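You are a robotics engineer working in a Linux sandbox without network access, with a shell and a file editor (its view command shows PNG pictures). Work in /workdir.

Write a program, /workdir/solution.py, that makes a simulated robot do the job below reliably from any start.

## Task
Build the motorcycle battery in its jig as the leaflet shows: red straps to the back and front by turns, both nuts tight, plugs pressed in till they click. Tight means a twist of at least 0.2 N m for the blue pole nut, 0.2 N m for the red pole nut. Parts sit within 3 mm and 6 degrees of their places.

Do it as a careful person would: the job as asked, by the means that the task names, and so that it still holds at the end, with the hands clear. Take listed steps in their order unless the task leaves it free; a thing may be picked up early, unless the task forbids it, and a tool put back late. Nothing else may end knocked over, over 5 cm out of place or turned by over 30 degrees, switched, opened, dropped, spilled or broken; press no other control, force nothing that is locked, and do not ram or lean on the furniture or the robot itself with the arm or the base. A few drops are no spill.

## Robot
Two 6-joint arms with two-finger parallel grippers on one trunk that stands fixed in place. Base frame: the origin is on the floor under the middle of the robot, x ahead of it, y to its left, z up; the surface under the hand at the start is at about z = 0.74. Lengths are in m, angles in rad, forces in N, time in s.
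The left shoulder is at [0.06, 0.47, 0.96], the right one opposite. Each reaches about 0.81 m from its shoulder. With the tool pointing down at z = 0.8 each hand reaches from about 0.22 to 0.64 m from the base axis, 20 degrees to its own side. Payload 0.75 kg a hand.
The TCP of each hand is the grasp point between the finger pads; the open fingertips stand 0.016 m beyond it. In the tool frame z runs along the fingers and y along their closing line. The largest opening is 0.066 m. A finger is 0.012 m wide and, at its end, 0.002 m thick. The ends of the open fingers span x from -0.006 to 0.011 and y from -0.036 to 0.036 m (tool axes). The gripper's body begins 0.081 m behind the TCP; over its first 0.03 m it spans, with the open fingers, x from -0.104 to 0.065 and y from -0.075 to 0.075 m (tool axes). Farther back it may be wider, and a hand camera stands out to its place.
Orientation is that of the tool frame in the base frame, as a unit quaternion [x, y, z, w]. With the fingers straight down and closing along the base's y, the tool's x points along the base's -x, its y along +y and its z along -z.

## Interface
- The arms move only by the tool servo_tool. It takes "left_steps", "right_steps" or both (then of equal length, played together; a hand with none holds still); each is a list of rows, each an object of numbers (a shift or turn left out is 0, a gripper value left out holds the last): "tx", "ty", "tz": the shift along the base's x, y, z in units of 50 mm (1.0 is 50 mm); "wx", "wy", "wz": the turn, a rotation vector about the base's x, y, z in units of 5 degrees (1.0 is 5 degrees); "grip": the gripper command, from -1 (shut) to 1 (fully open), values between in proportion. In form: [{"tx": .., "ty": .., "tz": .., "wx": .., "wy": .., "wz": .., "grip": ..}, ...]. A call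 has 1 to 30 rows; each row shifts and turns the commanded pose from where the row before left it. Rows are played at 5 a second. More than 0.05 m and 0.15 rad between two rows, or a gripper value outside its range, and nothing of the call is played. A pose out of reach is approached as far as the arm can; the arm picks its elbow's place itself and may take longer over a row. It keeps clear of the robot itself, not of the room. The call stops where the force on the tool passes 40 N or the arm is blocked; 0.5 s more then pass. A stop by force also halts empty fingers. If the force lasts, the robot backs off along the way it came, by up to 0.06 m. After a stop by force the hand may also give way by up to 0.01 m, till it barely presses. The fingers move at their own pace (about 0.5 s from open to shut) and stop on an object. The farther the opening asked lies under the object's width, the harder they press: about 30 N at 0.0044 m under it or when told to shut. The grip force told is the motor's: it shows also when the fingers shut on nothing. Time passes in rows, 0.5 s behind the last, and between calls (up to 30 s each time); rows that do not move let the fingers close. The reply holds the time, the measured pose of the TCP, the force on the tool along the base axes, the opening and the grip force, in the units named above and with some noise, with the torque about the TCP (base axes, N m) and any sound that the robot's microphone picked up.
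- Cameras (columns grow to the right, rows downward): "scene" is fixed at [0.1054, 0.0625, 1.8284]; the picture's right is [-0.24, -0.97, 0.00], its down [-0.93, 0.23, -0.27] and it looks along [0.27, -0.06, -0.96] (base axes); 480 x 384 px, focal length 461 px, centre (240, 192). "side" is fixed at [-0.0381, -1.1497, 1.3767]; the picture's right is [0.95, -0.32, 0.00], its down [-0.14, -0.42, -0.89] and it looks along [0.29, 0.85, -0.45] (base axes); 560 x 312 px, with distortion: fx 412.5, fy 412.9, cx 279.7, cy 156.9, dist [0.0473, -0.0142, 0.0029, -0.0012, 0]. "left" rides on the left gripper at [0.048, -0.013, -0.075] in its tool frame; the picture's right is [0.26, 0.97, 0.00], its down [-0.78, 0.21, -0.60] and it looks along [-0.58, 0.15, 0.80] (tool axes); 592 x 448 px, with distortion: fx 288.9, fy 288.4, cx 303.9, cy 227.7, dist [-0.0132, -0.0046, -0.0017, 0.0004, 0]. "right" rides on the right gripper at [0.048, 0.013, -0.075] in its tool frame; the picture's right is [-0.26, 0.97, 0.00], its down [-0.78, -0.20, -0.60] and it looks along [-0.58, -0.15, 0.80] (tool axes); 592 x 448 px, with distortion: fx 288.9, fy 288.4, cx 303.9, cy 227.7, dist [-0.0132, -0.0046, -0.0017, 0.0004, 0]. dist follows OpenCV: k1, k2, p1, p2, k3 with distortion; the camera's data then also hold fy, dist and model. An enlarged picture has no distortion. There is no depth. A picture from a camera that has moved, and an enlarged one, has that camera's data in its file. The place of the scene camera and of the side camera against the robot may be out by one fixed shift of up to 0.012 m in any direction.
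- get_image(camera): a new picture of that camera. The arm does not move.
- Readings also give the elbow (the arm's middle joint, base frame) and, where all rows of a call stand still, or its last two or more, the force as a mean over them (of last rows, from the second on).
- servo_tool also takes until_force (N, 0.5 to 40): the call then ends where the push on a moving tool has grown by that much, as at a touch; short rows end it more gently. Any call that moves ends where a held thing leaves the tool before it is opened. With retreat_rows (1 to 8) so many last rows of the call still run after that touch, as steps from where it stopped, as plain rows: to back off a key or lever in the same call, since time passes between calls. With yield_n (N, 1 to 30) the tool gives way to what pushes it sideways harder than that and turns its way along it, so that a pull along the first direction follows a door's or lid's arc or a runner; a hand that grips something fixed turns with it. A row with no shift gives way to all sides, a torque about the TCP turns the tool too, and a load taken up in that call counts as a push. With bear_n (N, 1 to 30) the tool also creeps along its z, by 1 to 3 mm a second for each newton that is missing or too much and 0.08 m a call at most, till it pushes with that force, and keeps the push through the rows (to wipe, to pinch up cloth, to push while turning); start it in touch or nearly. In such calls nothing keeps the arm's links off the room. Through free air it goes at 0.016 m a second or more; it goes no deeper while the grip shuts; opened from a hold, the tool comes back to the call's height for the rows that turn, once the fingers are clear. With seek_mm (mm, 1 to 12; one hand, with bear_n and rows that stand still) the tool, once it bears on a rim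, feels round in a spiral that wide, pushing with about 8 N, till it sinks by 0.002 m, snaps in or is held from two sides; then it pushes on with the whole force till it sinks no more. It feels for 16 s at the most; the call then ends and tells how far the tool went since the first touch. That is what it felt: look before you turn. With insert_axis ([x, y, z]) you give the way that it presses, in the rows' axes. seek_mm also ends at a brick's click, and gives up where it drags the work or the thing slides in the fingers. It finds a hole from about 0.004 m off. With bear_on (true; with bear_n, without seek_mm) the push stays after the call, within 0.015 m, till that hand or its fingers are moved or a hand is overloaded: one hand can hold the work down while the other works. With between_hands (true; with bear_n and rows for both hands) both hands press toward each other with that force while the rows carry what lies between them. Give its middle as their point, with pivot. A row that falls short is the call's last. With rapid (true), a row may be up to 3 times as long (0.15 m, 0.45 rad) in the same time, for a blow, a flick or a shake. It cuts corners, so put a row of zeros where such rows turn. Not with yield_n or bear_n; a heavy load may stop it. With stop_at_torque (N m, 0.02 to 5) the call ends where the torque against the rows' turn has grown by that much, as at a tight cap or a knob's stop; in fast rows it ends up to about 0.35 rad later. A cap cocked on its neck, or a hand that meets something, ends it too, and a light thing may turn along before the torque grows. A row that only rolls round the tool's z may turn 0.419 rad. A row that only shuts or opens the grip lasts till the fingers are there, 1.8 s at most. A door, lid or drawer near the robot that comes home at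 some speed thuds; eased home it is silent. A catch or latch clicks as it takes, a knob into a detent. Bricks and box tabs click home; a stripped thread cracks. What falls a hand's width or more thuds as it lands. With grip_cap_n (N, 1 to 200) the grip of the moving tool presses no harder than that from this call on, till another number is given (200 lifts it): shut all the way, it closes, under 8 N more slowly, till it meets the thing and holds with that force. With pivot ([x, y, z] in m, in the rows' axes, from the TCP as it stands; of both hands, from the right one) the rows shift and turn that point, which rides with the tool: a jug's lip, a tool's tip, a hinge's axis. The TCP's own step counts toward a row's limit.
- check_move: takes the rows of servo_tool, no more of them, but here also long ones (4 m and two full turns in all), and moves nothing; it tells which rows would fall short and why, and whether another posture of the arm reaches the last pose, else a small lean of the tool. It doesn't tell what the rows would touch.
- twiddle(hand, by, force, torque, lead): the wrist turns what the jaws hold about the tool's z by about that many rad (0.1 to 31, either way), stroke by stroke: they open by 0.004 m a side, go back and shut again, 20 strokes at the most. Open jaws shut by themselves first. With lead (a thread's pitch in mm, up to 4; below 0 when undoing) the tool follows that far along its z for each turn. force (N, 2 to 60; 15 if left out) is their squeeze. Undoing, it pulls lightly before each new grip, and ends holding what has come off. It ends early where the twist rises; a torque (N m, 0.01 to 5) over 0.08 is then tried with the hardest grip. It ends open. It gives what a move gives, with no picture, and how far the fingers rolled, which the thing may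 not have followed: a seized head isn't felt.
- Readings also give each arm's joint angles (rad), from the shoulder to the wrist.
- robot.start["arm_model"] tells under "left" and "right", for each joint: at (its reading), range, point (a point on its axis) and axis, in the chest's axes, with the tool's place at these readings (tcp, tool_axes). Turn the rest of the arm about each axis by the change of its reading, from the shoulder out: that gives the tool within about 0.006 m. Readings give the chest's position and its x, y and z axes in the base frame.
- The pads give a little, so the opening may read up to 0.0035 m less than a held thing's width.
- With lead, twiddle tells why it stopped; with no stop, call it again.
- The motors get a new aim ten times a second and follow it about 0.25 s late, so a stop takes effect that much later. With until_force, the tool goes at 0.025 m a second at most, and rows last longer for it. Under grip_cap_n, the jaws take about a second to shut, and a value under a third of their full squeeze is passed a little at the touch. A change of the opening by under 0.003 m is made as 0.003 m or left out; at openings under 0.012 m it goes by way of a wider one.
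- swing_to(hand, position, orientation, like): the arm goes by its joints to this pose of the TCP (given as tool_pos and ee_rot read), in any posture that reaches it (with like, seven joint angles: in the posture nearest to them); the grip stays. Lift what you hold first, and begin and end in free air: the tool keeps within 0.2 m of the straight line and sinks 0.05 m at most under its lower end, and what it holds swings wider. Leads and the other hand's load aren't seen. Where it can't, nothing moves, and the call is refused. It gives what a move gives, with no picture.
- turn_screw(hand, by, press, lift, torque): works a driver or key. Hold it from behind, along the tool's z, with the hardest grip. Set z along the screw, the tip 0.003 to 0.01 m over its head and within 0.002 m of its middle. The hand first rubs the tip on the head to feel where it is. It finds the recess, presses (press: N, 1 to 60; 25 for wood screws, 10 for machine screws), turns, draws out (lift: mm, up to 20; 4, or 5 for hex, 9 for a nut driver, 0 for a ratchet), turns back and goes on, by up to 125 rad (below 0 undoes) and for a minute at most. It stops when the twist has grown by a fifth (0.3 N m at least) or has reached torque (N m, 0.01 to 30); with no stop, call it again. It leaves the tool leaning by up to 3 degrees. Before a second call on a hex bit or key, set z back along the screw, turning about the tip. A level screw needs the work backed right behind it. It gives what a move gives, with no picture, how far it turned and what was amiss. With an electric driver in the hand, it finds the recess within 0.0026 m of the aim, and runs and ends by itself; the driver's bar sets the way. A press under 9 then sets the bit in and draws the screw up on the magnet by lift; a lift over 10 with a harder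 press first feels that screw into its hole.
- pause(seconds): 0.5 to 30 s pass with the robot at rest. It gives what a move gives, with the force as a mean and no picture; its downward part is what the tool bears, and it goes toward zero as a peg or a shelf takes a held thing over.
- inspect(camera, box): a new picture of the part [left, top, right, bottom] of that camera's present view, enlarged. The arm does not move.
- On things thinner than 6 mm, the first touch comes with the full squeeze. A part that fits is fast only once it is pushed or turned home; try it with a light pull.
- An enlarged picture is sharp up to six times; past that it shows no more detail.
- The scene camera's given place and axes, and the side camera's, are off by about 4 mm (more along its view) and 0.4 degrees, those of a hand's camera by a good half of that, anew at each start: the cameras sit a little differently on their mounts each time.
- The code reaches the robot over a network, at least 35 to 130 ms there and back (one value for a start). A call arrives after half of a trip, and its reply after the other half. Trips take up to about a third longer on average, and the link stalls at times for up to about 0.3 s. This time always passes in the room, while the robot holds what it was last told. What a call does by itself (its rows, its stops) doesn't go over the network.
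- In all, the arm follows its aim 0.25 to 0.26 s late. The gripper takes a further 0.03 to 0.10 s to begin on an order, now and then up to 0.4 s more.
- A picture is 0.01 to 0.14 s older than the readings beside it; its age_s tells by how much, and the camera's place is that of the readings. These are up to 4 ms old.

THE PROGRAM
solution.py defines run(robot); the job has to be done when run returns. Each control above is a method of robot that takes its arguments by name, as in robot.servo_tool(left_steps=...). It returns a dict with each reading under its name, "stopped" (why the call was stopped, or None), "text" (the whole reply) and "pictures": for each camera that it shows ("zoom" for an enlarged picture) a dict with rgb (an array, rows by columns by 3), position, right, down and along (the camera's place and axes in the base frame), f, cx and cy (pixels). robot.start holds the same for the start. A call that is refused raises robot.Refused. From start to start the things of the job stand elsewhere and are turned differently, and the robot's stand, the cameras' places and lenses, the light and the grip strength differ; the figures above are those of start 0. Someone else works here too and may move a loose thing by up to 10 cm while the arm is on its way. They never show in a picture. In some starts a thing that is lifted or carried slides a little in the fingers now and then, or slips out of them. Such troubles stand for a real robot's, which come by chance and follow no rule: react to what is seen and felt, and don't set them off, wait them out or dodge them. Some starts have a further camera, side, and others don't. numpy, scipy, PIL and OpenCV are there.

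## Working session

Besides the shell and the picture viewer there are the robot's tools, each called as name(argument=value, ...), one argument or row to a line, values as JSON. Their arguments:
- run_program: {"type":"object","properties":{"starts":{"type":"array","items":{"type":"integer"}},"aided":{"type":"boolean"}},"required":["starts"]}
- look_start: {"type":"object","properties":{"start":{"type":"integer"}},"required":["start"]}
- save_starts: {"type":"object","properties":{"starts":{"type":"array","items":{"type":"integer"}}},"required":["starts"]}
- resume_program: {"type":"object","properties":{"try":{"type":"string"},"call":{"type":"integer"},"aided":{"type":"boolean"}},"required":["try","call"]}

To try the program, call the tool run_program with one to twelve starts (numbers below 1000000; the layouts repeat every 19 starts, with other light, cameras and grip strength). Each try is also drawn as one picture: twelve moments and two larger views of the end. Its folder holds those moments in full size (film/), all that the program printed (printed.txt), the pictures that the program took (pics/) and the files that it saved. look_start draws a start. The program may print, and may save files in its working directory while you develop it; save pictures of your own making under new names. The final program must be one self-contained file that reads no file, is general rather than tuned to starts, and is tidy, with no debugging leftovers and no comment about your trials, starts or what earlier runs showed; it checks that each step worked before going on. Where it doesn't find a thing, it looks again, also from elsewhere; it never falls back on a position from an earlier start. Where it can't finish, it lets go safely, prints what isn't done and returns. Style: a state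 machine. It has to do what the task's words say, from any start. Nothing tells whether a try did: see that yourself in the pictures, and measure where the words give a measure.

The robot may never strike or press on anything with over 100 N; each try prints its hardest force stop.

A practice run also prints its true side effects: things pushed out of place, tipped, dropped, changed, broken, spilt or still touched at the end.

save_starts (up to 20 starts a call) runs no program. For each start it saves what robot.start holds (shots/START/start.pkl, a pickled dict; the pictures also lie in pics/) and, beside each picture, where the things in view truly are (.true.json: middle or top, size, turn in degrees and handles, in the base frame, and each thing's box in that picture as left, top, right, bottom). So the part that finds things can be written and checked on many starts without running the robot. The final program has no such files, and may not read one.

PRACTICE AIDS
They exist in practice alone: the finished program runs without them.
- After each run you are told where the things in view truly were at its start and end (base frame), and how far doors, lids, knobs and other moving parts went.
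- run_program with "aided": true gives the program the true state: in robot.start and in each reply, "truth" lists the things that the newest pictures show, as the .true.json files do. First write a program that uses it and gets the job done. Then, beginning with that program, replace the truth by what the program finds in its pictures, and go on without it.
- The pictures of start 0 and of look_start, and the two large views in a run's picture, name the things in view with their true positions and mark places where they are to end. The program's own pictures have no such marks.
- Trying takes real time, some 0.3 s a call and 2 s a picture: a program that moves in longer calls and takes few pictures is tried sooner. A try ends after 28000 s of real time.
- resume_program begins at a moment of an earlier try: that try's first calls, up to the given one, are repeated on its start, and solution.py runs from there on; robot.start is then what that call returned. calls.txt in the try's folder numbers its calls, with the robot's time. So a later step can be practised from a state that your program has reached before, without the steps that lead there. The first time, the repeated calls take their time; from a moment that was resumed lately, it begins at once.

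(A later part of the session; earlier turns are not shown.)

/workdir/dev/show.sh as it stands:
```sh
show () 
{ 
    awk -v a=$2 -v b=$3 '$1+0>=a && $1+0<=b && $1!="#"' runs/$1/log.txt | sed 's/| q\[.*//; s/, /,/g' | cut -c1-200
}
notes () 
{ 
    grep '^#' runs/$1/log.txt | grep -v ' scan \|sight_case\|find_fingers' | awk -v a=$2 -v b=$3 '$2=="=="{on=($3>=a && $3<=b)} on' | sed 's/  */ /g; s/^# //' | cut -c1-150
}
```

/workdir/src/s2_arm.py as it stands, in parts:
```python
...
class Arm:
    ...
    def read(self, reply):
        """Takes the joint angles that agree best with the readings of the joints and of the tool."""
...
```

run_program(
  starts=[52,49,69,70,56,55,57,66],
  aided=true,
)

```text
start 52: the program ran to its end; ended at 2173 s after 1006 calls; force stops 0; side effects: none; picture: runs/036_start52/film.png
truly, at the start (base frame, m): minus end group middle [0.49, 0.402, 0.816], turned -90.0 degrees; small plate group middle [0.49, 0.51, 0.8], turned -90.0 degrees; small plate group middle [0.49, 0.33, 0.8], turned -90.0 degrees; small plate group middle [0.49, 0.438, 0.8], turned -90.0 degrees; small plate group middle [0.49, 0.366, 0.8], turned -90.0 degrees; plus end group middle [0.49, 0.474, 0.816], turned 90.0 degrees; small battery cover middle [0.604, -0.181, 0.758], turned 179.0 degrees; post seal middle [0.405, 0.036, 0.744], turned 22.0 degrees; terminal bush middle [0.609, -0.325, 0.744], turned 76.0 degrees; post seal middle [0.468, -0.318, 0.744], turned -81.0 degrees; terminal bush middle [0.403, 0.216, 0.744], turned -83.0 degrees; blue pole nut middle [0.343, -0.045, 0.747], turned -100.0 degrees; red pole nut middle [0.444, -0.031, 0.747], turned -111.0 degrees; filler plug middle [0.394, -0.213, 0.759],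 turned -90.0 degrees; filler plug middle [0.43, -0.213, 0.759], turned -90.0 degrees; filler plug middle [0.466, -0.213, 0.759], turned -90.0 degrees
truly, at the end (base frame, m): minus end group middle [0.509, 0.198, 0.823], turned -91.0 degrees; small plate group middle [0.51, 0.13, 0.806], turned 90.0 degrees; small plate group middle [0.51, 0.151, 0.806], turned -90.0 degrees; small plate group middle [0.51, 0.175, 0.806], turned 91.0 degrees; small plate group middle [0.51, 0.107, 0.806], turned -90.0 degrees; plus end group middle [0.51, 0.083, 0.823], turned 89.0 degrees; small battery cover middle [0.509, 0.14, 0.86], turned -90.0 degrees; post seal middle [0.491, 0.197, 0.87], turned 20.0 degrees; terminal bush middle [0.491, 0.083, 0.878], turned 29.0 degrees; post seal middle [0.491, 0.083, 0.87], turned -97.0 degrees; terminal bush middle [0.49, 0.197, 0.878], turned 37.0 degrees; blue pole nut middle [0.49, 0.198, 0.89], turned 163.0 degrees; red pole nut middle [0.491, 0.083, 0.89], turned -135.0 degrees; filler plug middle [0.53, 0.129, 0.879], turned 135.0 degrees; filler plug middle [0.53, 0.106, 0.879], turned 46.0 degrees; filler plug middle [0.53, 0.083, 0.879], turned 59.0 degrees
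The battery is built.
{'FIND_FIXTURES': 1, 'CALIBRATE': 1, 'SURVEY': 4, 'CHOOSE': 30, 'PICK': 29, 'FIT': 19, 'CHECK': 19, 'SET_DOWN': 6, 'TIGHTEN': 2, 'FINISH': 1} 3004 s

start 49: the program ran to its end; ended at 1556 s after 781 calls; force stops 1, the hardest at 47 N; side effects: none; picture: runs/036_start49/film.png
truly, at the start (base frame, m): minus end group middle [0.44, 0.302, 0.816], turned -90.0 degrees; small plate group middle [0.44, 0.41, 0.8], turned -90.0 degrees; small plate group middle [0.44, 0.23, 0.8], turned -90.0 degrees; small plate group middle [0.44, 0.338, 0.8], turned -90.0 degrees; small plate group middle [0.44, 0.266, 0.8], turned -90.0 degrees; plus end group middle [0.44, 0.374, 0.816], turned 90.0 degrees; small battery cover middle [0.535, -0.168, 0.758], turned 126.0 degrees; post seal middle [0.31, 0.068, 0.744], turned 66.0 degrees; terminal bush middle [0.65, -0.306, 0.744], turned 167.0 degrees; post seal middle [0.325, 0.209, 0.744], turned 101.0 degrees; terminal bush middle [0.552, 0.003, 0.744], turned 147.0 degrees; blue pole nut middle [0.383, -0.186, 0.747], turned -55.0 degrees; red pole nut middle [0.353, -0.109, 0.747], turned -103.0 degrees; filler plug middle [0.344, -0.313, 0.759], turned -90.0 degrees; filler plug middle [0.38, -0.313, 0.759], turned -90.0 degrees; filler plug middle [0.416, -0.313, 0.759], turned -90.0 degrees
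truly, at the end (base frame, m): minus end group middle [0.46, 0.098, 0.823], turned -91.0 degrees; small plate group middle [0.461, 0.029, 0.806], turned 91.0 degrees; small plate group middle [0.46, 0.051, 0.806], turned -90.0 degrees; small plate group middle [0.461, 0.075, 0.806], turned 90.0 degrees; small plate group middle [0.461, 0.005, 0.806], turned -90.0 degrees; plus end group middle [0.461, -0.017, 0.823], turned 89.0 degrees; small battery cover middle [0.46, 0.041, 0.86], turned -90.0 degrees; post seal middle [0.441, 0.098, 0.87], turned 109.0 degrees; terminal bush middle [0.441, 0.098, 0.878], turned -119.0 degrees; post seal middle [0.441, -0.017, 0.87], turned 158.0 degrees; terminal bush middle [0.442, -0.017, 0.878], turned 152.0 degrees; blue pole nut middle [0.441, 0.098, 0.89], turned -121.0 degrees; red pole nut middle [0.442, -0.017, 0.89], turned -179.0 degrees; filler plug middle [0.481, 0.029, 0.879], turned -107.0 degrees; filler plug middle [0.481, 0.006, 0.879], turned -111.0 degrees; filler plug middle [0.481, -0.017, 0.879], turned -15.0 degrees
The battery is built.
{'FIND_FIXTURES': 1, 'CALIBRATE': 1, 'SURVEY': 2, 'CHOOSE': 22, 'PICK': 21, 'FIT': 19, 'CHECK': 19, 'BLOCKED': 1, 'TIGHTEN': 2, 'FINISH': 1} 2300 s

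start 69: the program ran to its end; ended at 1719 s after 888 calls; force stops 0; side effects: none; picture: runs/036_start69/film.png
truly, at the start (base frame, m): minus end group middle [0.44, 0.302, 0.816], turned -90.0 degrees; small plate group middle [0.44, 0.41, 0.8], turned -90.0 degrees; small plate group middle [0.44, 0.23, 0.8], turned -90.0 degrees; small plate group middle [0.44, 0.338, 0.8], turned -90.0 degrees; small plate group middle [0.44, 0.266, 0.8], turned -90.0 degrees; plus end group middle [0.44, 0.374, 0.816], turned 90.0 degrees; small battery cover middle [0.651, -0.31, 0.758], turned 147.0 degrees; post seal middle [0.592, -0.03, 0.744], turned -65.0 degrees; terminal bush middle [0.319, -0.124, 0.744], turned 161.0 degrees; post seal middle [0.591, 0.085, 0.744], turned 121.0 degrees; terminal bush middle [0.329, 0.123, 0.744], turned 123.0 degrees; blue pole nut middle [0.441, -0.157, 0.747], turned -88.0 degrees; red pole nut middle [0.375, -0.134, 0.747], turned -51.0 degrees; filler plug middle [0.344, -0.313, 0.759], turned -90.0 degrees; filler plug middle [0.38, -0.313, 0.759], turned -90.0 degrees; filler plug middle [0.416, -0.313, 0.759], turned -90.0 degrees
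truly, at the end (base frame, m): minus end group middle [0.461, 0.098, 0.823], turned -90.0 degrees; small plate group middle [0.46, 0.029, 0.806], turned 91.0 degrees; small plate group middle [0.46, 0.053, 0.806], turned -90.0 degrees; small plate group middle [0.461, 0.075, 0.806], turned 90.0 degrees; small plate group middle [0.46, 0.006, 0.806], turned -90.0 degrees; plus end group middle [0.461, -0.016, 0.823], turned 90.0 degrees; small battery cover middle [0.461, 0.041, 0.86], turned -90.0 degrees; post seal middle [0.442, -0.017, 0.87], turned -117.0 degrees; terminal bush middle [0.442, -0.017, 0.878], turned -124.0 degrees; post seal middle [0.442, 0.098, 0.87], turned -145.0 degrees; terminal bush middle [0.442, 0.098, 0.878], turned -117.0 degrees; blue pole nut middle [0.442, 0.098, 0.89], turned -83.0 degrees; red pole nut middle [0.442, -0.016, 0.89], turned 170.0 degrees; filler plug middle [0.482, 0.006, 0.879], turned 31.0 degrees; filler plug middle [0.482, 0.029, 0.879], turned -152.0 degrees; filler plug middle [0.482, -0.017, 0.879], turned -15.0 degrees
The battery is built.
{'FIND_FIXTURES': 1, 'CALIBRATE': 1, 'SURVEY': 4, 'CHOOSE': 23, 'PICK': 22, 'FIT': 20, 'CHECK': 19, 'LOST': 2, 'TIGHTEN': 2, 'FINISH': 1} 2626 s

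start 70: the program ran to its end; ended at 1696 s after 877 calls; force stops 0; side effects: none; picture: runs/036_start70/film.png
truly, at the start (base frame, m): minus end group middle [0.44, 0.302, 0.816], turned -90.0 degrees; small plate group middle [0.44, 0.41, 0.8], turned -90.0 degrees; small plate group middle [0.44, 0.23, 0.8], turned -90.0 degrees; small plate group middle [0.44, 0.338, 0.8], turned -90.0 degrees; small plate group middle [0.44, 0.266, 0.8], turned -90.0 degrees; plus end group middle [0.44, 0.374, 0.816], turned 90.0 degrees; small battery cover middle [0.523, -0.19, 0.758], turned 12.0 degrees; post seal middle [0.333, 0.102, 0.744], turned 25.0 degrees; terminal bush middle [0.552, -0.078, 0.744], turned 162.0 degrees; post seal middle [0.628, -0.092, 0.744], turned 17.0 degrees; terminal bush middle [0.362, 0.026, 0.744], turned -92.0 degrees; blue pole nut middle [0.345, -0.244, 0.747], turned -94.0 degrees; red pole nut middle [0.519, -0.281, 0.747], turned 78.0 degrees; filler plug middle [0.344, -0.313, 0.759], turned -90.0 degrees; filler plug middle [0.38, -0.313, 0.759], turned -90.0 degrees; filler plug middle [0.416, -0.313, 0.759], turned -90.0 degrees
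truly, at the end (base frame, m): minus end group middle [0.46, 0.099, 0.823], turned -90.0 degrees; small plate group middle [0.461, 0.028, 0.806], turned 90.0 degrees; small plate group middle [0.46, 0.052, 0.806], turned -90.0 degrees; small plate group middle [0.461, 0.074, 0.806], turned 90.0 degrees; small plate group middle [0.459, 0.006, 0.806], turned -90.0 degrees; plus end group middle [0.46, -0.017, 0.823], turned 89.0 degrees; small battery cover middle [0.46, 0.041, 0.86], turned -90.0 degrees; post seal middle [0.441, 0.099, 0.87], turned 62.0 degrees; terminal bush middle [0.441, -0.016, 0.878], turned 152.0 degrees; post seal middle [0.441, -0.016, 0.87], turned 5.0 degrees; terminal bush middle [0.442, 0.099, 0.878], turned -59.0 degrees; blue pole nut middle [0.441, 0.099, 0.89], turned 116.0 degrees; red pole nut middle [0.441, -0.017, 0.89], turned 128.0 degrees; filler plug middle [0.481, 0.029, 0.879], turned -109.0 degrees; filler plug middle [0.481, 0.006, 0.879], turned 15.0 degrees; filler plug middle [0.481, -0.017, 0.879], turned -15.0 degrees
The battery is built.
{'FIND_FIXTURES': 1, 'CALIBRATE': 1, 'SURVEY': 3, 'CHOOSE': 24, 'PICK': 23, 'FIT': 20, 'CHECK': 19, 'SET_DOWN': 2, 'LOST': 1, 'TIGHTEN': 2, 'FINISH': 1} 2572 s

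start 56: the program ran to its end; ended at 1842 s after 914 calls; force stops 0; side effects: none; picture: runs/036_start56/film.png
truly, at the start (base frame, m): minus end group middle [0.44, 0.352, 0.816], turned -90.0 degrees; small plate group middle [0.44, 0.46, 0.8], turned -90.0 degrees; small plate group middle [0.44, 0.28, 0.8], turned -90.0 degrees; small plate group middle [0.44, 0.388, 0.8], turned -90.0 degrees; small plate group middle [0.44, 0.316, 0.8], turned -90.0 degrees; plus end group middle [0.44, 0.424, 0.816], turned 90.0 degrees; small battery cover middle [0.545, -0.109, 0.758], turned 138.0 degrees; post seal middle [0.385, -0.169, 0.744], turned 113.0 degrees; terminal bush middle [0.564, -0.252, 0.744], turned -101.0 degrees; post seal middle [0.61, 0.077, 0.744], turned 27.0 degrees; terminal bush middle [0.3, -0.318, 0.744], turned 109.0 degrees; blue pole nut middle [0.321, -0.08, 0.747], turned -76.0 degrees; red pole nut middle [0.32, -0.184, 0.747], turned -82.0 degrees; filler plug middle [0.344, -0.263, 0.759], turned -90.0 degrees; filler plug middle [0.38, -0.263, 0.759], turned -90.0 degrees; filler plug middle [0.416, -0.263, 0.759], turned -90.0 degrees
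truly, at the end (base frame, m): minus end group middle [0.461, 0.147, 0.823], turned -91.0 degrees; small plate group middle [0.46, 0.078, 0.806], turned 90.0 degrees; small plate group middle [0.462, 0.101, 0.806], turned -90.0 degrees; small plate group middle [0.461, 0.124, 0.806], turned 90.0 degrees; small plate group middle [0.461, 0.055, 0.806], turned -90.0 degrees; plus end group middle [0.461, 0.031, 0.823], turned 90.0 degrees; small battery cover middle [0.461, 0.089, 0.86], turned -90.0 degrees; post seal middle [0.442, 0.032, 0.87], turned -134.0 degrees; terminal bush middle [0.442, 0.147, 0.878], turned -90.0 degrees; post seal middle [0.442, 0.147, 0.87], turned 69.0 degrees; terminal bush middle [0.442, 0.032, 0.878], turned -147.0 degrees; blue pole nut middle [0.442, 0.148, 0.89], turned 133.0 degrees; red pole nut middle [0.442, 0.031, 0.89], turned -153.0 degrees; filler plug middle [0.482, 0.078, 0.879], turned -136.0 degrees; filler plug middle [0.482, 0.055, 0.879], turned -106.0 degrees; filler plug middle [0.482, 0.032, 0.879], turned 120.0 degrees
The battery is built.
{'FIND_FIXTURES': 1, 'CALIBRATE': 1, 'SURVEY': 2, 'CHOOSE': 25, 'PICK': 24, 'FIT': 20, 'CHECK': 19, 'SET_DOWN': 4, 'LOST': 1, 'TIGHTEN': 2, 'FINISH': 1} 2585 s

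start 55: the program ran to its end; ended at 1831 s after 864 calls; force stops 0; side effects: none; picture: runs/036_start55/film.png
truly, at the start (base frame, m): minus end group middle [0.44, 0.402, 0.816], turned -90.0 degrees; small plate group middle [0.44, 0.51, 0.8], turned -90.0 degrees; small plate group middle [0.44, 0.33, 0.8], turned -90.0 degrees; small plate group middle [0.44, 0.438, 0.8], turned -90.0 degrees; small plate group middle [0.44, 0.366, 0.8], turned -90.0 degrees; plus end group middle [0.44, 0.474, 0.816], turned 90.0 degrees; small battery cover middle [0.533, -0.164, 0.758], turned 75.0 degrees; post seal middle [0.365, -0.118, 0.744], turned -14.0 degrees; terminal bush middle [0.446, -0.055, 0.744], turned 172.0 degrees; post seal middle [0.298, -0.151, 0.744], turned 116.0 degrees; terminal bush middle [0.576, 0.071, 0.744], turned 1.0 degrees; blue pole nut middle [0.38, -0.065, 0.747], turned -97.0 degrees; red pole nut middle [0.428, -0.153, 0.747], turned -87.0 degrees; filler plug middle [0.344, -0.213, 0.759], turned -90.0 degrees; filler plug middle [0.38, -0.213, 0.759], turned -90.0 degrees; filler plug middle [0.416, -0.213, 0.759], turned -90.0 degrees
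truly, at the end (base frame, m): minus end group middle [0.461, 0.197, 0.823], turned -91.0 degrees; small plate group middle [0.46, 0.129, 0.806], turned 90.0 degrees; small plate group middle [0.46, 0.152, 0.806], turned -90.0 degrees; small plate group middle [0.462, 0.174, 0.806], turned 90.0 degrees; small plate group middle [0.461, 0.105, 0.806], turned -90.0 degrees; plus end group middle [0.46, 0.082, 0.823], turned 89.0 degrees; small battery cover middle [0.461, 0.139, 0.86], turned -90.0 degrees; post seal middle [0.442, 0.198, 0.87], turned -114.0 degrees; terminal bush middle [0.442, 0.198, 0.878], turned 100.0 degrees; post seal middle [0.441, 0.082, 0.87], turned -130.0 degrees; terminal bush middle [0.441, 0.082, 0.878], turned 123.0 degrees; blue pole nut middle [0.442, 0.197, 0.89], turned -173.0 degrees; red pole nut middle [0.441, 0.082, 0.89], turned 41.0 degrees; filler plug middle [0.482, 0.105, 0.879], turned -150.0 degrees; filler plug middle [0.482, 0.128, 0.879], turned 54.0 degrees; filler plug middle [0.482, 0.082, 0.879], turned -137.0 degrees
The battery is built.
{'FIND_FIXTURES': 1, 'CALIBRATE': 1, 'SURVEY': 2, 'CHOOSE': 25, 'PICK': 24, 'FIT': 19, 'CHECK': 19, 'SET_DOWN': 4, 'TIGHTEN': 2, 'FINISH': 1} 2608 s

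start 57: the program ran to its end; ended at 1715 s after 743 calls; force stops 0; side effects: none; picture: runs/036_start57/film.png
truly, at the start (base frame, m): minus end group middle [0.39, 0.302, 0.816], turned -90.0 degrees; small plate group middle [0.39, 0.41, 0.8], turned -90.0 degrees; small plate group middle [0.39, 0.23, 0.8], turned -90.0 degrees; small plate group middle [0.39, 0.338, 0.8], turned -90.0 degrees; small plate group middle [0.39, 0.266, 0.8], turned -90.0 degrees; plus end group middle [0.39, 0.374, 0.816], turned 90.0 degrees; small battery cover middle [0.424, -0.155, 0.758], turned -174.0 degrees; post seal middle [0.257, 0.112, 0.744], turned -129.0 degrees; terminal bush middle [0.246, -0.205, 0.744], turned 84.0 degrees; post seal middle [0.337, -0.44, 0.744], turned 69.0 degrees; terminal bush middle [0.519, 0.029, 0.744], turned -179.0 degrees; blue pole nut middle [0.377, -0.248, 0.747], turned 30.0 degrees; red pole nut middle [0.305, -0.234, 0.747], turned -73.0 degrees; filler plug middle [0.294, -0.313, 0.759], turned -90.0 degrees; filler plug middle [0.33, -0.313, 0.759], turned -90.0 degrees; filler plug middle [0.366, -0.313, 0.759], turned -90.0 degrees
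truly, at the end (base frame, m): minus end group middle [0.409, 0.097, 0.823], turned -90.0 degrees; small plate group middle [0.408, 0.028, 0.806], turned 90.0 degrees; small plate group middle [0.409, 0.051, 0.806], turned -90.0 degrees; small plate group middle [0.409, 0.074, 0.806], turned 90.0 degrees; small plate group middle [0.408, 0.006, 0.806], turned -90.0 degrees; plus end group middle [0.41, -0.018, 0.822], turned 90.0 degrees; small battery cover middle [0.41, 0.039, 0.86], turned -90.0 degrees; post seal middle [0.391, 0.097, 0.87], turned -11.0 degrees; terminal bush middle [0.391, 0.097, 0.878], turned 6.0 degrees; post seal middle [0.391, -0.019, 0.87], turned -26.0 degrees; terminal bush middle [0.391, -0.019, 0.878], turned -5.0 degrees; blue pole nut middle [0.39, 0.097, 0.89], turned 159.0 degrees; red pole nut middle [0.406, -0.001, 0.873], turned -156.0 degrees; filler plug middle [0.294, -0.313, 0.759], turned -90.0 degrees; filler plug middle [0.33, -0.313, 0.759], turned -90.0 degrees; filler plug middle [0.366, -0.313, 0.759], turned -90.0 degrees
Not done: red nut on the plus post, plug in cell 6, plug in cell 5, plug in cell 4, plug in cell 3, plug in cell 2, plug in cell 1
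{'FIND_FIXTURES': 1, 'CALIBRATE': 1, 'SURVEY': 8, 'CHOOSE': 25, 'PICK': 23, 'FIT': 13, 'CHECK': 15, 'TIGHTEN': 3, 'SET_DOWN': 5, 'LOST': 3, 'BLOCKED': 2, 'FINISH': 1} 2535 s

start 66: the program ran to its end; ended at 1705 s after 869 calls; force stops 0; side effects: none; picture: runs/036_start66/film.png
truly, at the start (base frame, m): minus end group middle [0.44, 0.352, 0.816], turned -90.0 degrees; small plate group middle [0.44, 0.46, 0.8], turned -90.0 degrees; small plate group middle [0.44, 0.28, 0.8], turned -90.0 degrees; small plate group middle [0.44, 0.388, 0.8], turned -90.0 degrees; small plate group middle [0.44, 0.316, 0.8], turned -90.0 degrees; plus end group middle [0.44, 0.424, 0.816], turned 90.0 degrees; small battery cover middle [0.514, -0.106, 0.758], turned -109.0 degrees; post seal middle [0.591, -0.248, 0.744], turned -89.0 degrees; terminal bush middle [0.514, -0.231, 0.744], turned -51.0 degrees; post seal middle [0.347, -0.113, 0.744], turned 18.0 degrees; terminal bush middle [0.416, -0.363, 0.744], turned 158.0 degrees; blue pole nut middle [0.312, -0.166, 0.747], turned -100.0 degrees; red pole nut middle [0.417, -0.153, 0.747], turned -63.0 degrees; filler plug middle [0.344, -0.263, 0.759], turned -90.0 degrees; filler plug middle [0.38, -0.263, 0.759], turned -90.0 degrees; filler plug middle [0.416, -0.263, 0.759], turned -90.0 degrees
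truly, at the end (base frame, m): minus end group middle [0.461, 0.148, 0.823], turned -90.0 degrees; small plate group middle [0.462, 0.079, 0.806], turned 90.0 degrees; small plate group middle [0.46, 0.102, 0.806], turned -90.0 degrees; small plate group middle [0.461, 0.125, 0.806], turned 90.0 degrees; small plate group middle [0.46, 0.055, 0.806], turned -90.0 degrees; plus end group middle [0.46, 0.032, 0.823], turned 90.0 degrees; small battery cover middle [0.461, 0.09, 0.86], turned -90.0 degrees; post seal middle [0.442, 0.032, 0.87], turned -39.0 degrees; terminal bush middle [0.442, 0.147, 0.878], turned 162.0 degrees; post seal middle [0.442, 0.147, 0.87], turned 76.0 degrees; terminal bush middle [0.442, 0.032, 0.878], turned 111.0 degrees; blue pole nut middle [0.442, 0.148, 0.89], turned 162.0 degrees; red pole nut middle [0.441, 0.032, 0.89], turned -136.0 degrees; filler plug middle [0.482, 0.079, 0.879], turned 46.0 degrees; filler plug middle [0.482, 0.056, 0.879], turned -116.0 degrees; filler plug middle [0.482, 0.033, 0.879], turned 18.0 degrees
The battery is built.
{'FIND_FIXTURES': 1, 'CALIBRATE': 1, 'SURVEY': 1, 'CHOOSE': 24, 'PICK': 23, 'FIT': 19, 'CHECK': 19, 'SET_DOWN': 4, 'TIGHTEN': 2, 'FINISH': 1} 2445 s
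```

```bash
cd /workdir; python3 dev/sum.py 036; source dev/show.sh; notes 036_start57 560 760 | cut -c1-170
```

```text
036_start49
  378 blue nut on the minus post: > BLOCK >383:80 gone >407:0
036_start52
  297 cover: > gone >305:0r >327:0
  461 blue nut on the minus post: > gone >475:0
  938 plug in cell 1: > MISS >955:89wr gone >962:89r >980:90
036_start55
  368 bush on the plus post: > gone >383:0
036_start56
  239 cover: > >259:0 slip (-126,-50,18 t0) >278:0
036_start57
  275 seal on the minus post: > gone >284:0
  395 blue nut on the minus post: > gone >416:0
  512 red nut on the plus post: > gone >535:0 the nut is not tight the nut is not on its post >592:179wr MISS >610:179wr MISS >631:179r slip (-2,-31,133 t180) >649:179wr MISS >665:179wr BLOCK slipseat (-3,-35,133 t180) notseat >697:179wr MISS >711:179wr BLOCK slipseat (-3,-40,133 t180) notseat
036_start66
036_start69
  192 plate group in cell 4: > slip (-24,368,60 t0) >208:0
  402 blue nut on the minus post: > slip (-161,-66,7 t0) >421:40 gone >450:0
036_start70
  425 blue nut on the minus post: > slip (-117,-178,7 t180) >445:179r >462:90
  578 red nut on the plus post: > gone >589:0
== 563 CHECK red nut on the plus post 1852s cpu 226 278MB
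197 check red nut 0.81 53 [-1.6 -0. 8.5 0.1 -0.4 -0. ] true [0.39, -0.017, 0.898] tilt 0 off [-2. 0. 0.]
== 564 TIGHTEN red nut on the plus post 1854s cpu 226 278MB
198 register cover 0.80 94 [ 0.1 -0.3 1. -0.2 -0. -0.5] true [0.409, 0.04, 0.86] tilt 0 off [-0. -1. -0.]
199 find_nut red nut 0.92 64 [-0.1 1.1 -0.2 0.1 -0.1 0. ] true [0.39, -0.017, 0.898] tilt 0 off [-1. -0. 0.]
reach_down True [-1.7 0.2 -2.5]
screw_on False lean 0 9.7..4.5 h 7.8
200 register cover 0.78 88 [ 0. 0.1 1. -0.2 -0. -0.5] true [0.409, 0.04, 0.86] tilt 0 off [-0. -1. -0.]
201 find_nut red nut 0.18 -12 [ 1.5 1.2 -10.3 -0.2 0.1 -0. ] true [0.405, 0.008, 0.873] tilt 180 off [-14. -25. 15.]
SETBACK the nut is not tight
== 586 CHOOSE red nut on the plus post 1916s cpu 228 278MB
== 586 TIGHTEN red nut on the plus post 1916s cpu 228 278MB
202 register cover 0.75 81 [ 0.2 -0.2 0.9 -0.3 -0. -0.6] true [0.409, 0.04, 0.86] tilt 0 off [-0. -1. -0.]
203 find_nut red nut 0.14 -16 [-0.1 -0.5 -7.8 0. 0.2 -0. ] true [0.405, 0.008, 0.873] tilt 180 off [-16. -27. 18.]
SETBACK the nut is not on its post
== 590 SURVEY red nut on the plus post 1922s cpu 230 278MB
missing {}
== 592 CHOOSE red nut on the plus post 1941s cpu 239 278MB
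move left lean 130 cost 12.6 False tilt 179 wide [0.4045 0.0075 0.8808] [0.5 0.2685 0.7521]
== 592 PICK red nut on the plus post 1951s cpu 249 278MB
209 pick red nut 0.65 44 [-0.3 0.1 0.1 0.1 -0.2 -0. ] true [0.405, 0.008, 0.873] tilt 180 off [-1. -0. 0.]
210 pick red nut 0.68 47 [-0.4 0. 0.7 0.1 -0.7 -0. ] true [0.405, 0.008, 0.873] tilt 180 off [-1. -0. 1.]
reach_down True [-0.3 -0.5 0.5]
SETBACK the fingers missed the part
== 610 CHOOSE red nut on the plus post 2027s cpu 250 278MB
move right lean 130 cost 12.6 False tilt 179 wide [0.4043 0.0076 0.8809] [ 0.5203 -0.1975 0.7521]
== 610 PICK red nut on the plus post 2044s cpu 266 278MB
211 pick red nut 0.66 41 [ 0.5 -11.7 0.2 0.1 -0. 0. ] true [0.406, -0.004, 0.873] tilt 180 off [-1. -0. 1.]
212 pick red nut 0.68 43 [ 0.5 -11.7 0.1 -0.7 -4.6 -0. ] true [0.406, -0.004, 0.873] tilt 180 off [-1. -0. 1.]
reach_down True [-0.5 0.8 -0.9]
SETBACK the fingers missed the part
== 631 CHOOSE red nut on the plus post 2099s cpu 266 278MB
move right lean -135 cost 13.2 False tilt 179 [ 0.4047 -0.0041 0.8811] [ 0.3238 -0.1385 0.7521]
== 631 PICK red nut on the plus post 2110s cpu 277 278MB
213 pick red nut 0.74 40 [-0.3 -2.3 -0.4 -0. -0.1 -0. ] true [0.406, -0.006, 0.874] tilt 180 off [-2. -0. -1.]
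214 pick red nut 0.75 42 [-0. -2.2 -0.6 -0.2 -0.5 -0. ] true [0.406, -0.006, 0.874] tilt 180 off [-1. -0. -1.]
reach_down True [-0.1 0.2 -0.2]
== 642 SET_DOWN red nut on the plus post 2150s cpu 277 278MB
raised Lost()
== 643 LOST red nut on the plus post 2153s cpu 277 278MB
SETBACK the part slipped from the fingers
lost f215 [-0.002 -0.031 0.133] tilt 180
== 646 SURVEY red nut on the plus post 2156s cpu 277 278MB
missing {}
== 649 CHOOSE red nut on the plus post 2179s cpu 293 305MB
move left lean 135 cost 12.7 False tilt 179 wide [0.403 0.0055 0.8792] [0.5 0.2835 0.7521]
== 649 PICK red nut on the plus post 2189s cpu 303 305MB
220 pick red nut 0.78 52 [ 2.7 1.6 0.8 0.1 0.1 -0. ] true [0.407, 0.008, 0.873] tilt 180 off [-1. -1. -0.]
221 pick red nut 0.83 56 [ 2.9 1.7 1.8 -0.1 0.8 -0. ] true [0.407, 0.008, 0.873] tilt 180 off [-1. -1. 1.]
reach_down True [-0.2 -0.1 -2.1]
SETBACK the fingers missed the part
== 665 CHOOSE red nut on the plus post 2241s cpu 303 305MB
move right lean 130 cost 12.6 False tilt 179 wide [0.4057 0.0071 0.8801] [ 0.5203 -0.1975 0.7521]
== 665 PICK red nut on the plus post 2258s cpu 319 305MB
222 pick red nut 0.70 48 [ 0.5 -1. 0.6 0.1 -0.2 -0. ] true [0.407, 0.007, 0.873] tilt 180 off [-1. -1. 0.]
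223 pick red nut 0.74 56 [ 0.2 -1.2 1.5 0.6 -1. -0. ] true [0.407, 0.007, 0.873] tilt 180 off [-1. -1. 1.]
reach_down True [-0.4 0.4 -0.4]
== 681 SET_DOWN red nut on the plus post 2313s cpu 319 305MB
raised Blocked()
== 684 BLOCKED red nut on the plus post 2326s cpu 320 305MB
SETBACK the hand did not get there
== 684 SET_DOWN red nut on the plus post 2326s cpu 320 305MB
raised Lost()
== 684 LOST red nut on the plus post 2326s cpu 320 305MB
SETBACK the part slipped from the fingers over its seat
lost f224 [-0.003 -0.035 0.133] tilt 180
== 687 CHECK red nut on the plus post 2329s cpu 320 305MB
225 check red nut 0.00 -99 [0. 0. 0. 0. 0. 0.] true [0.406, 0.004, 0.873] tilt 180 off [-16. -21. 17.]
SETBACK the part is not at its seat
== 688 SURVEY red nut on the plus post 2330s cpu 320 305MB
missing {}
== 697 CHOOSE red nut on the plus post 2355s cpu 329 305MB
move left lean 130 cost 12.6 False tilt 179 wide [0.4045 0.0046 0.8806] [0.5 0.2685 0.7521]
== 697 PICK red nut on the plus post 2372s cpu 344 305MB
229 pick red nut 0.63 41 [ 0.4 -1.3 0.2 0.3 -0.1 0. ] true [0.406, 0.004, 0.873] tilt 180 off [-1. -1. 0.]
230 pick red nut 0.65 44 [ 0.2 -1.4 1. 0.8 -0.8 0. ] true [0.406, 0.004, 0.873] tilt 180 off [-1. -1. 1.]
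reach_down True [-0.1 0.4 -1.2]
SETBACK the fingers missed the part
== 711 CHOOSE red nut on the plus post 2426s cpu 345 305MB
move right lean 130 cost 12.6 False tilt 179 wide [0.4049 0.0033 0.8808] [ 0.5203 -0.1975 0.7521]
== 711 PICK red nut on the plus post 2442s cpu 360 305MB
231 pick red nut 0.67 43 [ 1.4 -6.8 0.4 0.2 -0. 0. ] true [0.408, -0.003, 0.873] tilt 180 off [-2. -1. 1.]
232 pick red nut 0.68 45 [ 1.2 -7. 1.1 0.7 -0.4 0. ] true [0.408, -0.003, 0.873] tilt 180 off [-2. -1. 1.]
reach_down True [-0.7 -0.7 -1.4]
== 729 SET_DOWN red nut on the plus post 2502s cpu 360 305MB
raised Blocked()
== 732 BLOCKED red nut on the plus post 2511s cpu 360 305MB
SETBACK the hand did not get there
== 732 SET_DOWN red nut on the plus post 2511s cpu 360 305MB
raised Lost()
== 732 LOST red nut on the plus post 2511s cpu 360 305MB
SETBACK the part slipped from the fingers over its seat
lost f233 [-0.003 -0.04 0.133] tilt 180
== 735 CHECK red nut on the plus post 2513s cpu 360 305MB
234 check red nut 0.00 -99 [0. 0. 0. 0. 0. 0.] true [0.406, -0.001, 0.873] tilt 180 off [-16. -16. 17.]
SETBACK the part is not at its seat
== 736 SURVEY red nut on the plus post 2514s cpu 360 305MB
missing {}
== 742 CHOOSE red nut on the plus post 2531s cpu 371 305MB
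== 742 FINISH red nut on the plus post 2531s cpu 371 305MB
```

```bash
cd /workdir; source dev/show.sh; show 036_start57 535 590; notes 036_start57 535 562; cat dev/fs.py; python3 dev/fs.py 3 0.7 036_start57:196,197,199,201,209,221
```

```text
536 1206 r  g0.10 | [368.7,-244.9,1025.3] F[-2.7,-1.0,-0.2] T-0.06 o35.8 |  
537 1209 r  14x[-65.5,9.9,-86.2,-18.2,-36.2,-21.3] | [304.5,-234.2,936.0] F[0.9,2.5,-0.1] T-0.01 o35.8 |  
538 1211 r  8x[-2.1,-1.7,-141.8,-1.0,0.7,-0.4] | [302.6,-235.5,801.7] F[-0.5,0.4,0.5] T-0.02 o35.8 |  
540 1213 r  4x[3.7,4.8,-18.3,0.2,-0.7,-0.2] | [304.0,-235.4,781.6] F[-0.7,-0.8,1.5] T-0.03 o35.8 |  
541 1214 r  2x[0.4,1.0,-7.6,0.1,-0.1,0.2] | [303.0,-234.9,773.7] F[-0.5,-0.3,-0.1] T-0.07 o35.8 |  
542 1216 r until_f=6 4x[2.0,-0.8,-11.9,0.2,-0.1,-0.2] | [304.0,-234.5,761.9] F[-1.8,-1.0,1.2] T-0.04 o35.8 |  
543 1217 r grip_ca=5 g-1.00 | [305.8,-233.5,761.9] F[-2.0,-1.2,0.9] T0.03 o23.2 |  
544 1219 r grip_ca=200 g-1.00 | [306.1,-233.1,761.9] F[-0.2,0.5,-0.5] T-0.05 o22.7 |  
545 1220 r  4x[2.9,4.4,36.1,1.2,-0.8,0.3] | [306.2,-232.1,789.2] F[-1.1,-0.3,-1.0] T0.01 o22.7 |  
546 1224 r  18x[81.7,209.1,150.8,-0.0,-0.6,75.6] | [392.1,-18.8,942.6] F[-2.3,-3.6,-1.2] T0.0 o22.7 |  
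550 1227 r  7x[-5.8,5.3,-28.1,-0.6,0.8,-0.4] | [388.0,-13.0,918.9] F[0.4,-0.4,0.5] T-0.01 o22.7 |  
551 1228 r  2x[0.6,-0.4,0.0,-0.1,-0.2,0.0] | [388.1,-13.3,916.3] F[-1.8,-1.2,0.2] T-0.02 o22.7 |  
552 1230 r until_f=5 11x[0.5,-0.3,-17.6,-0.1,-0.1,-0.0] | [388.0,-12.5,914.4] F[2.2,2.4,4.2] T-0.02 o22.7 | stopped in row 2: force 
553 1231 r until_f=6 9x[1.8,-3.3,-22.0,-0.9,0.3,-0.4] | [388.0,-13.6,916.1] F[-2.1,-2.8,-0.8] T-0.03 o22.7 | stopped in row 3: force 
554 1232 r  2x[0.6,0.8,13.9,0.7,-0.5,0.1] | [388.4,-13.1,922.0] F[-1.7,-0.8,-0.9] T-0.01 o22.7 |  
556 1234 r  3x[2.7,-5.6,-5.5,-0.2,0.7,0.0] | [392.4,-16.9,919.3] F[2.2,3.0,0.4] T0.0 o22.7 |  
557 1235 r  2x[-4.0,0.2,-1.0,-0.5,0.4,0.3] | [389.4,-18.5,915.4] F[1.6,3.6,0.6] T0.0 o22.7 |  
558 1236 r  2x[1.9,2.8,3.8,0.9,-0.6,0.0] | [389.7,-16.5,916.4] F[1.7,2.4,-0.1] T-0.02 o22.7 |  
559 1237 r  2x[3.3,-3.0,1.4,-0.2,-0.1,-0.4] | [391.9,-18.0,916.8] F[2.0,2.1,-1.0] T0.0 o22.7 |  
560 1238 r  2x[-2.4,1.7,1.2,-0.0,-0.1,0.3] | [391.5,-17.9,917.1] F[1.4,0.3,-1.6] T0.01 o22.7 |  
561 1241 r until_f=5 11x[-2.3,-1.2,-33.5,-1.5,0.9,-0.3] | [389.1,-17.3,911.7] F[-0.1,-0.9,0.2] T-0.03 o22.7 | stopped in row 8: force 
562 1242 r  g-0.08 | [388.6,-18.4,915.6] F[-2.7,-3.8,-0.3] T0.0 o30.6 |  
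563 1243 r  5x[-1.4,-1.1,47.6,0.3,-0.1,0.1] | [388.0,-19.2,946.0] F[-0.1,0.9,-0.9] T-0.03 o30.6 |  
565 1246 r  g0.01 | [387.0,-18.7,948.6] F[-0.1,-0.4,-1.8] T0.02 o33.7 |  
566 1252 r  26x[2.6,0.8,-9.0,-14.9,-2.2,165.0] | [390.2,-17.0,954.3] F[-2.8,-5.3,-1.0] T0.01 o33.7 |  
569 1254 r  4x[-3.1,2.0,-22.6,0.2,-0.5,-0.0] | [388.1,-16.3,920.7] F[2.7,4.3,0.9] T0.03 o33.7 |  
570 1255 r  2x[4.1,-1.7,10.9,0.6,-0.5,-0.4] | [389.6,-17.0,924.0] F[-0.6,0.3,-0.1] T-0.01 o33.7 |  
571 1256 r  2x[-3.7,2.5,5.2,0.3,-0.1,0.6] | [389.0,-15.3,931.9] F[3.4,4.9,1.0] T-0.01 o33.7 |  
572 1257 r  3x[1.2,-3.8,-8.5,0.4,-0.0,-0.4] | [388.0,-18.2,924.2] F[4.2,6.1,0.8] T-0.01 o33.7 |  
573 1259 r until_f=6 5x[-2.6,2.6,-25.7,-0.8,0.6,0.1] | [386.8,-16.9,909.4] F[-1.5,-2.9,-0.4] T0.0 o33.7 |  
574 1260 r  1x[3.8,-0.9,4.0,0.3,-0.2,-0.1] | [387.9,-16.7,912.2] F[-1.9,-2.2,-0.4] T0.01 o33.7 |  
575 1261 r grip_ca=200 g-1.00 | [388.5,-16.8,913.9] F[-1.5,-4.0,-0.2] T0.01 o23.6 |  
576 1268 r stop_at=0.2 30x[3.4,-2.6,8.2,2.2,8.5,-230.9] | [392.7,-19.0,915.0] F[1.7,1.4,0.2] T-0.01 o23.6 |  
577 1270 r stop_at=0.2 9x[-4.1,2.5,-9.6,0.2,3.6,-68.8] | [390.4,-17.4,917.4] F[-0.7,0.7,0.6] T0.03 o23.6 |  
578 1271 r  g0.01 | [390.1,-17.6,915.6] F[-1.9,-4.7,-0.3] T0.0 o33.7 |  
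579 1278 r  30x[-1.2,0.3,-3.9,-1.8,-8.2,230.9] | [389.6,-15.6,909.7] F[0.7,0.4,1.0] T-0.01 o33.7 |  
580 1281 r  9x[0.3,0.3,13.5,0.5,-3.9,69.2] | [388.6,-15.8,910.5] F[2.6,3.9,-1.0] T-0.02 o33.7 |  
581 1282 r  2x[0.7,-2.7,-0.1,-0.3,0.4,-0.3] | [388.0,-16.8,910.7] F[2.8,3.9,-0.1] T0.0 o33.7 |  
582 1283 r grip_ca=200 g-1.00 | [388.3,-18.5,911.9] F[0.6,1.9,-0.1] T0.01 o0.0 |  
583 1284 r  g0.01 | [388.3,-18.5,912.1] F[2.0,2.1,0.0] T0.02 o32.9 |  
584 1285 r  5x[-0.2,-0.3,26.9,-0.8,0.5,0.1] | [388.8,-17.9,950.2] F[-3.4,-3.6,-1.7] T-0.01 o32.9 |  
587 1288 r  g0.01 | [388.9,-17.8,950.4] F[-3.4,-3.8,-1.5] T0.0 o32.9 |  
588 1290 r  4x[-0.4,-0.5,-4.7,0.6,-0.5,-0.0] | [389.3,-17.9,937.0] F[3.6,3.2,0.2] T0.02 o32.9 |  
== 535 CHOOSE red nut on the plus post 1789s cpu 224 278MB
move right lean 10 cost 0.2 True tilt 0 [ 0.3061 -0.2356 0.7406] [ 0.3898 -0.0184 0.8819]
== 535 PICK red nut on the plus post 1790s cpu 225 278MB
191 pick red nut 0.94 66 [ 0.3 1.1 -0.1 -0.1 -0.2 0. ] true [0.305, -0.234, 0.747] tilt 0 off [ 1. -1. 1.]
192 pick red nut 0.95 67 [ 0.4 1. -0.2 -0.3 -0.6 0. ] true [0.305, -0.234, 0.747] tilt 0 off [ 1. -1. 1.]
reach_down True [ 0.3 -0.2 -0.3]
== 545 FIT red nut on the plus post 1809s cpu 225 278MB
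193 inspect_hold red nut 0.94 48 [-0.4 -0.2 0.1 0. -0.1 -0. ] true [0.393, -0.018, 0.929] tilt 0 off [-2. -1. -0.]
194 register cover 0.75 38 [-0.4 0.7 0.4 0. 0.3 -0.4] true [0.409, 0.04, 0.86] tilt 0 off [-1. -0. -1.]
195 post_shift 0.67 19 [ 0.6 0.6 0. -0. -0. -0. ] 
tap [-0.5 0.2 12.3] aim [-2. 3.5] entry 9.5
196 inspect_hold red nut 0.93 47 [ 0. -0. 0.1 -0. -0.1 -0. ] true [0.389, -0.013, 0.908] tilt 0 off [-1. 0. 0.]
tap [-1.5 -0.3 7.9] aim [0. 0.] entry 9.5
import sys,cv2,numpy as np
# fs.py cols scale run:idx,idx run:idx..
n=int(sys.argv[1]); k=float(sys.argv[2]); T=[]
for a in sys.argv[3:]:
    run,idx=a.split(':')
    for i in idx.split(','):
        rng=range(int(i.split('-')[0]),int(i.split('-')[-1])+1)
        for j in rng:
            im=cv2.imread('/workdir/runs/%s/f%03d.jpg'%(run,j))
            if im is not None: T.append(cv2.resize(im,(int(592*k),int(448*k)),interpolation=cv2.INTER_AREA))
while len(T)%n: T.append(T[0]*0)
cv2.imwrite('/workdir/pics/s.png',np.vstack([np.hstack(T[i:i+n]) for i in range(0,len(T),n)]))
```

View /workdir/pics/s.png

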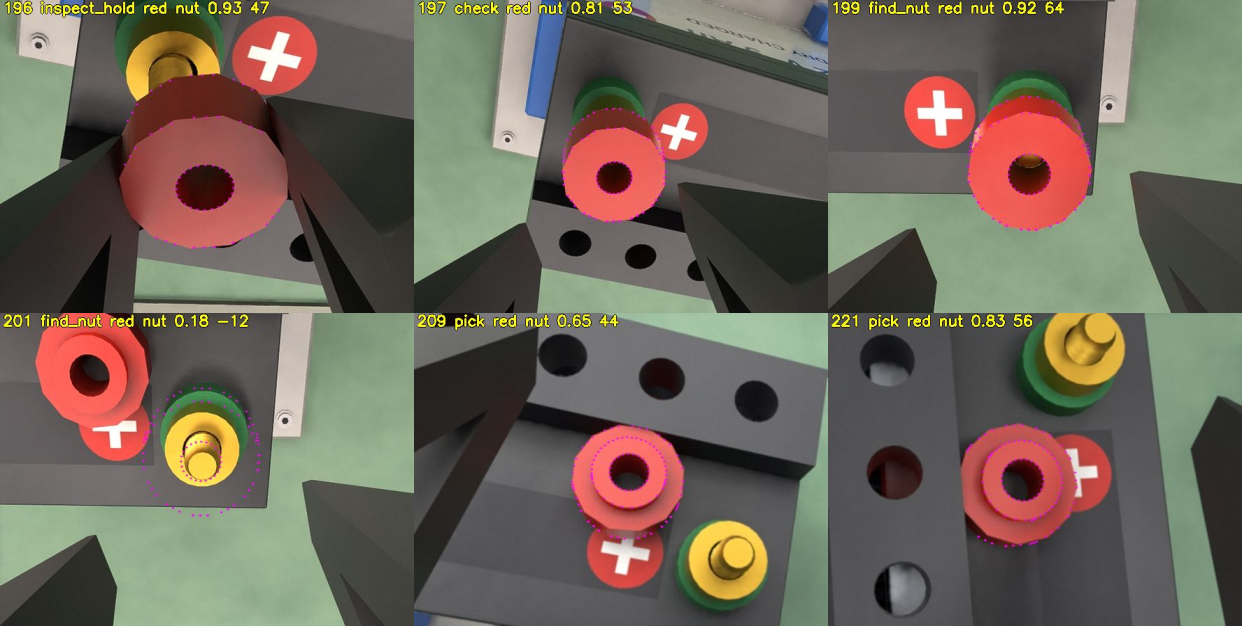

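```bash
cd /workdir; cat > dev/st.py <<'EOF'
import glob,re,sys,numpy as np
out=[]
for f in sorted(sum((glob.glob('runs/'+a+'*/log.txt') for a in sys.argv[1:]),[])):
    L=open(f).read().split('\n'); on=False
    for i,l in enumerate(L):
        if l.startswith('# ==') : on='TIGHTEN' in l; first=True
        if on and first and 'grip_ca=200' in l:
            first=False; P=lambda l:np.array(eval(l.split('|')[1].split('F')[0]))
            p0=P(L[i-1] if L[i-1][0]!='#' else L[i-2]); p1=P(l); ps=[]; j=i+1
            while 'stop_at' in L[j]: ps.append(P(L[j])); j+=1
            if ps: out.append(ps[-1][2]-p0[2]); print('%s %.1f %s'%(f[5:16].strip('/').replace('_start',':'),p1[2]-p0[2],','.join('%.1f'%(p[2]-p0[2]) for p in ps)),end='; ')
print(); print(np.round(np.percentile(out,[0,10,50,90,100]),1))
EOF
python3 dev/st.py 031 032 033 036; source dev/show.sh; show 036_start57 597 610; show 036_start57 636 645;  show 036_start57 676 686
```

```text
032:21 1.1 3.0,0.8; 032:21 0.0 -1.0,-1.0; 032:22 0.1 -0.8,-0.9; 032:22 0.0 0.5; 032:23 0.0 -0.5,-0.7; 032:23 -0.4 -1.0,-1.1; 032:25 0.3 -0.5,-1.2; 032:25 0.2 0.4,-0.4; 032:27 0.2 -0.1,-0.3; 032:27 0.2 0.1,-0.1; 032:27 0.5 -0.1,-0.1; 032:27 0.0 -1.3; 032:29 0.1 0.0,-0.4; 032:29 -0.1 -0.2,-0.6; 032:36 0.8 -0.5,-0.5; 032:36 -0.2 -1.1,-1.2; 033:38 0.5 -0.2,-0.9; 033:38 -0.1 -0.9,-1.1; 033:39 -0.3 -1.0,-1.2; 033:39 -0.2 -0.9,-1.2; 033:40 0.1 -0.8,-0.8; 033:40 1.3 0.0,0.1; 033:41 0.2 -0.5,-0.6; 033:41 0.5 1.2; 033:42 0.4 -0.5,-0.9; 033:42 -0.2 -1.0,-0.3; 033:43 1.0 0.3,0.0; 033:43 0.3 -0.6,-0.4; 033:44 0.4 -0.5,-0.6; 033:44 0.1 0.1,-0.1; 033:45 0.7 -0.4,-0.5; 033:45 0.6 0.1,0.2; 036:49 -0.7 -1.1,-1.6; 036:49 -0.9 -3.4; 036:52 -0.1 -1.1,-0.9; 036:52 -1.8 -5.6; 036:55 1.9 0.0,-0.2; 036:55 0.4 -0.1,0.1; 036:56 0.3 -0.6,0.4; 036:56 -0.1 0.3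; 036:57 0.8 -0.1,0.0; 036:57 1.7 2.8,5.2; 036:66 0.1 -0.9,1.4; 036:66 0.1 4.7; 036:69 0.3 -0.2,-0.4; 036:69 0.2 -5.8; 036:70 -0.3 -1.0,-1.0; 036:70 0.1 -4.2; 
[-5.8 -1.4 -0.5  0.6  5.2]
597 1330 l  6x[-31.0,-70.6,-27.7,11.9,-4.9,-18.0] | [385.4,-25.4,937.3] F[-1.1,4.0,0.7] T0.05 o66.1 |  
598 1331 l  3x[2.8,-0.5,-6.5,0.0,0.5,0.0] | [387.1,-27.6,931.4] F[-1.4,3.9,-0.1] T0.01 o66.1 |  
600 1333 l  4x[-4.4,0.0,-24.7,0.5,0.2,-0.4] | [386.0,-28.9,911.8] F[-0.4,-1.7,0.2] T0.01 o66.1 |  
601 1334 l  2x[2.5,3.9,-1.5,0.2,0.4,0.8] | [385.0,-26.5,908.0] F[-0.1,1.2,1.2] T-0.06 o66.1 |  
602 1335 l  2x[0.8,-0.5,-7.6,-0.0,-0.4,-0.2] | [386.7,-26.6,902.0] F[-0.1,0.6,0.9] T0.0 o66.1 |  
603 1336 l until_f=6 4x[-3.7,-2.8,-12.6,-0.1,0.1,-0.5] | [385.3,-28.0,890.5] F[-0.5,-1.1,1.3] T0.03 o66.1 |  
604 1342 l grip_ca=5 g-1.00 | [386.2,-28.2,889.3] F[-0.5,-0.7,4.7] T0.13 o30.4 |  
605 1343 l grip_ca=5 g-1.00 | [386.2,-28.2,889.3] F[-0.4,-0.2,4.9] T0.15 o30.2 |  
606 1344 l grip_ca=5 g-1.00 | [386.2,-28.1,889.3] F[0.3,-0.8,4.8] T0.0 o29.9 |  
607 1345 l grip_ca=12.5 g-1.00 | [386.6,-28.0,889.4] F[0.9,0.1,4.3] T0.1 o28.6 |  
608 1347 l grip_ca=200 g-1.00 | [386.6,-28.0,889.5] F[0.3,0.4,3.6] T0.16 o28.3 |  
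609 1348 l  g1.00 | [385.6,-27.7,888.4] F[0.0,0.5,1.3] T-0.03 o66.1 |  
610 1350 l  6x[1.4,-0.3,56.9,-1.5,-0.9,0.4] | [385.5,-26.4,923.4] F[0.1,0.0,-1.6] T-0.07 o66.1 |  
637 1428 r  4x[2.5,-4.3,-23.8,-0.4,-0.1,-0.1] | [398.8,-11.0,902.9] F[0.1,-0.7,-0.2] T-0.06 o36.0 |  
638 1429 r  2x[-2.8,2.0,-8.5,-0.3,-0.0,0.5] | [397.9,-10.7,894.2] F[0.4,0.5,1.3] T-0.07 o36.0 |  
639 1431 r until_f=6 4x[0.3,0.0,-12.0,0.1,-0.2,-0.0] | [398.2,-10.3,882.6] F[0.5,0.7,1.1] T-0.08 o36.0 |  
640 1436 r grip_ca=5 g-1.00 | [398.3,-10.2,881.9] F[-0.5,-2.7,2.8] T0.22 o25.6 |  
641 1438 r grip_ca=200 g-1.00 | [398.5,-10.0,882.0] F[-1.1,-0.5,3.7] T0.24 o24.5 |  
642 1439 r  4x[2.2,3.1,44.8,0.9,-1.3,0.7] | [395.8,-10.6,885.7] F[6.6,8.8,-12.8] T0.19 o23.9 |  
643 1441 r  24x[-68.5,-132.0,-96.7,29.9,80.4,-73.8] | [385.3,-26.1,947.3] F[-0.5,-2.1,-0.7] T0.05 o0.0 | stopped in row 5: the held thing left the tool 
644 1442 r  g-0.08 | [384.7,-25.9,947.3] F[0.2,-0.2,0.4] T-0.03 o30.1 |  
645 1443 r  5x[-1.3,0.2,43.5,1.0,-0.1,0.0] | [384.7,-25.7,977.3] F[0.4,1.0,-2.4] T0.02 o30.1 |  
676 1539 r grip_ca=5 g-1.00 | [398.7,-11.1,877.8] F[-0.2,-0.4,2.6] T0.05 o29.0 |  
677 1540 r grip_ca=5 g-1.00 | [398.7,-11.1,877.8] F[0.2,-0.9,2.7] T0.05 o29.0 |  
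678 1541 r grip_ca=5 g-1.00 | [398.7,-11.1,877.7] F[-0.7,-0.2,3.2] T0.04 o29.0 |  
679 1542 r grip_ca=12.5 g-1.00 | [398.5,-11.0,877.7] F[0.3,1.0,2.5] T0.16 o27.2 |  
680 1543 r grip_ca=200 g-1.00 | [398.5,-10.8,877.9] F[-0.2,-0.7,3.7] T0.44 o25.9 |  
681 1545 r  4x[2.6,2.4,43.9,0.8,-1.3,0.4] | [395.0,-10.7,882.2] F[6.3,9.0,-11.7] T0.38 o25.2 |  
682 1551 r  30x[-38.0,-104.3,-62.3,76.6,-9.5,-111.3] | [360.4,-112.8,849.3] F[1.4,3.2,-2.4] T0.06 o0.0 |  
683 1558 r  30x[163.3,-88.6,-33.0,35.8,-30.8,-84.3] | [521.2,-202.2,823.5] F[-2.1,-2.4,-0.2] T0.03 o0.0 |  
684 1559 r  1x[0.0,0.0,0.0,0.0,0.0,0.0] | [521.2,-202.1,823.5] F[-2.5,-1.6,0.3] T0.01 o0.0 |  
685 1561 r  g-0.08 | [521.3,-202.0,823.3] F[1.6,1.3,-0.1] T-0.04 o30.1 |  
686 1562 r  5x[2.4,3.2,50.5,1.5,-1.3,-0.3] | [522.6,-200.4,857.0] F[0.7,1.2,-1.8] T0.08 o30.1 |  
```

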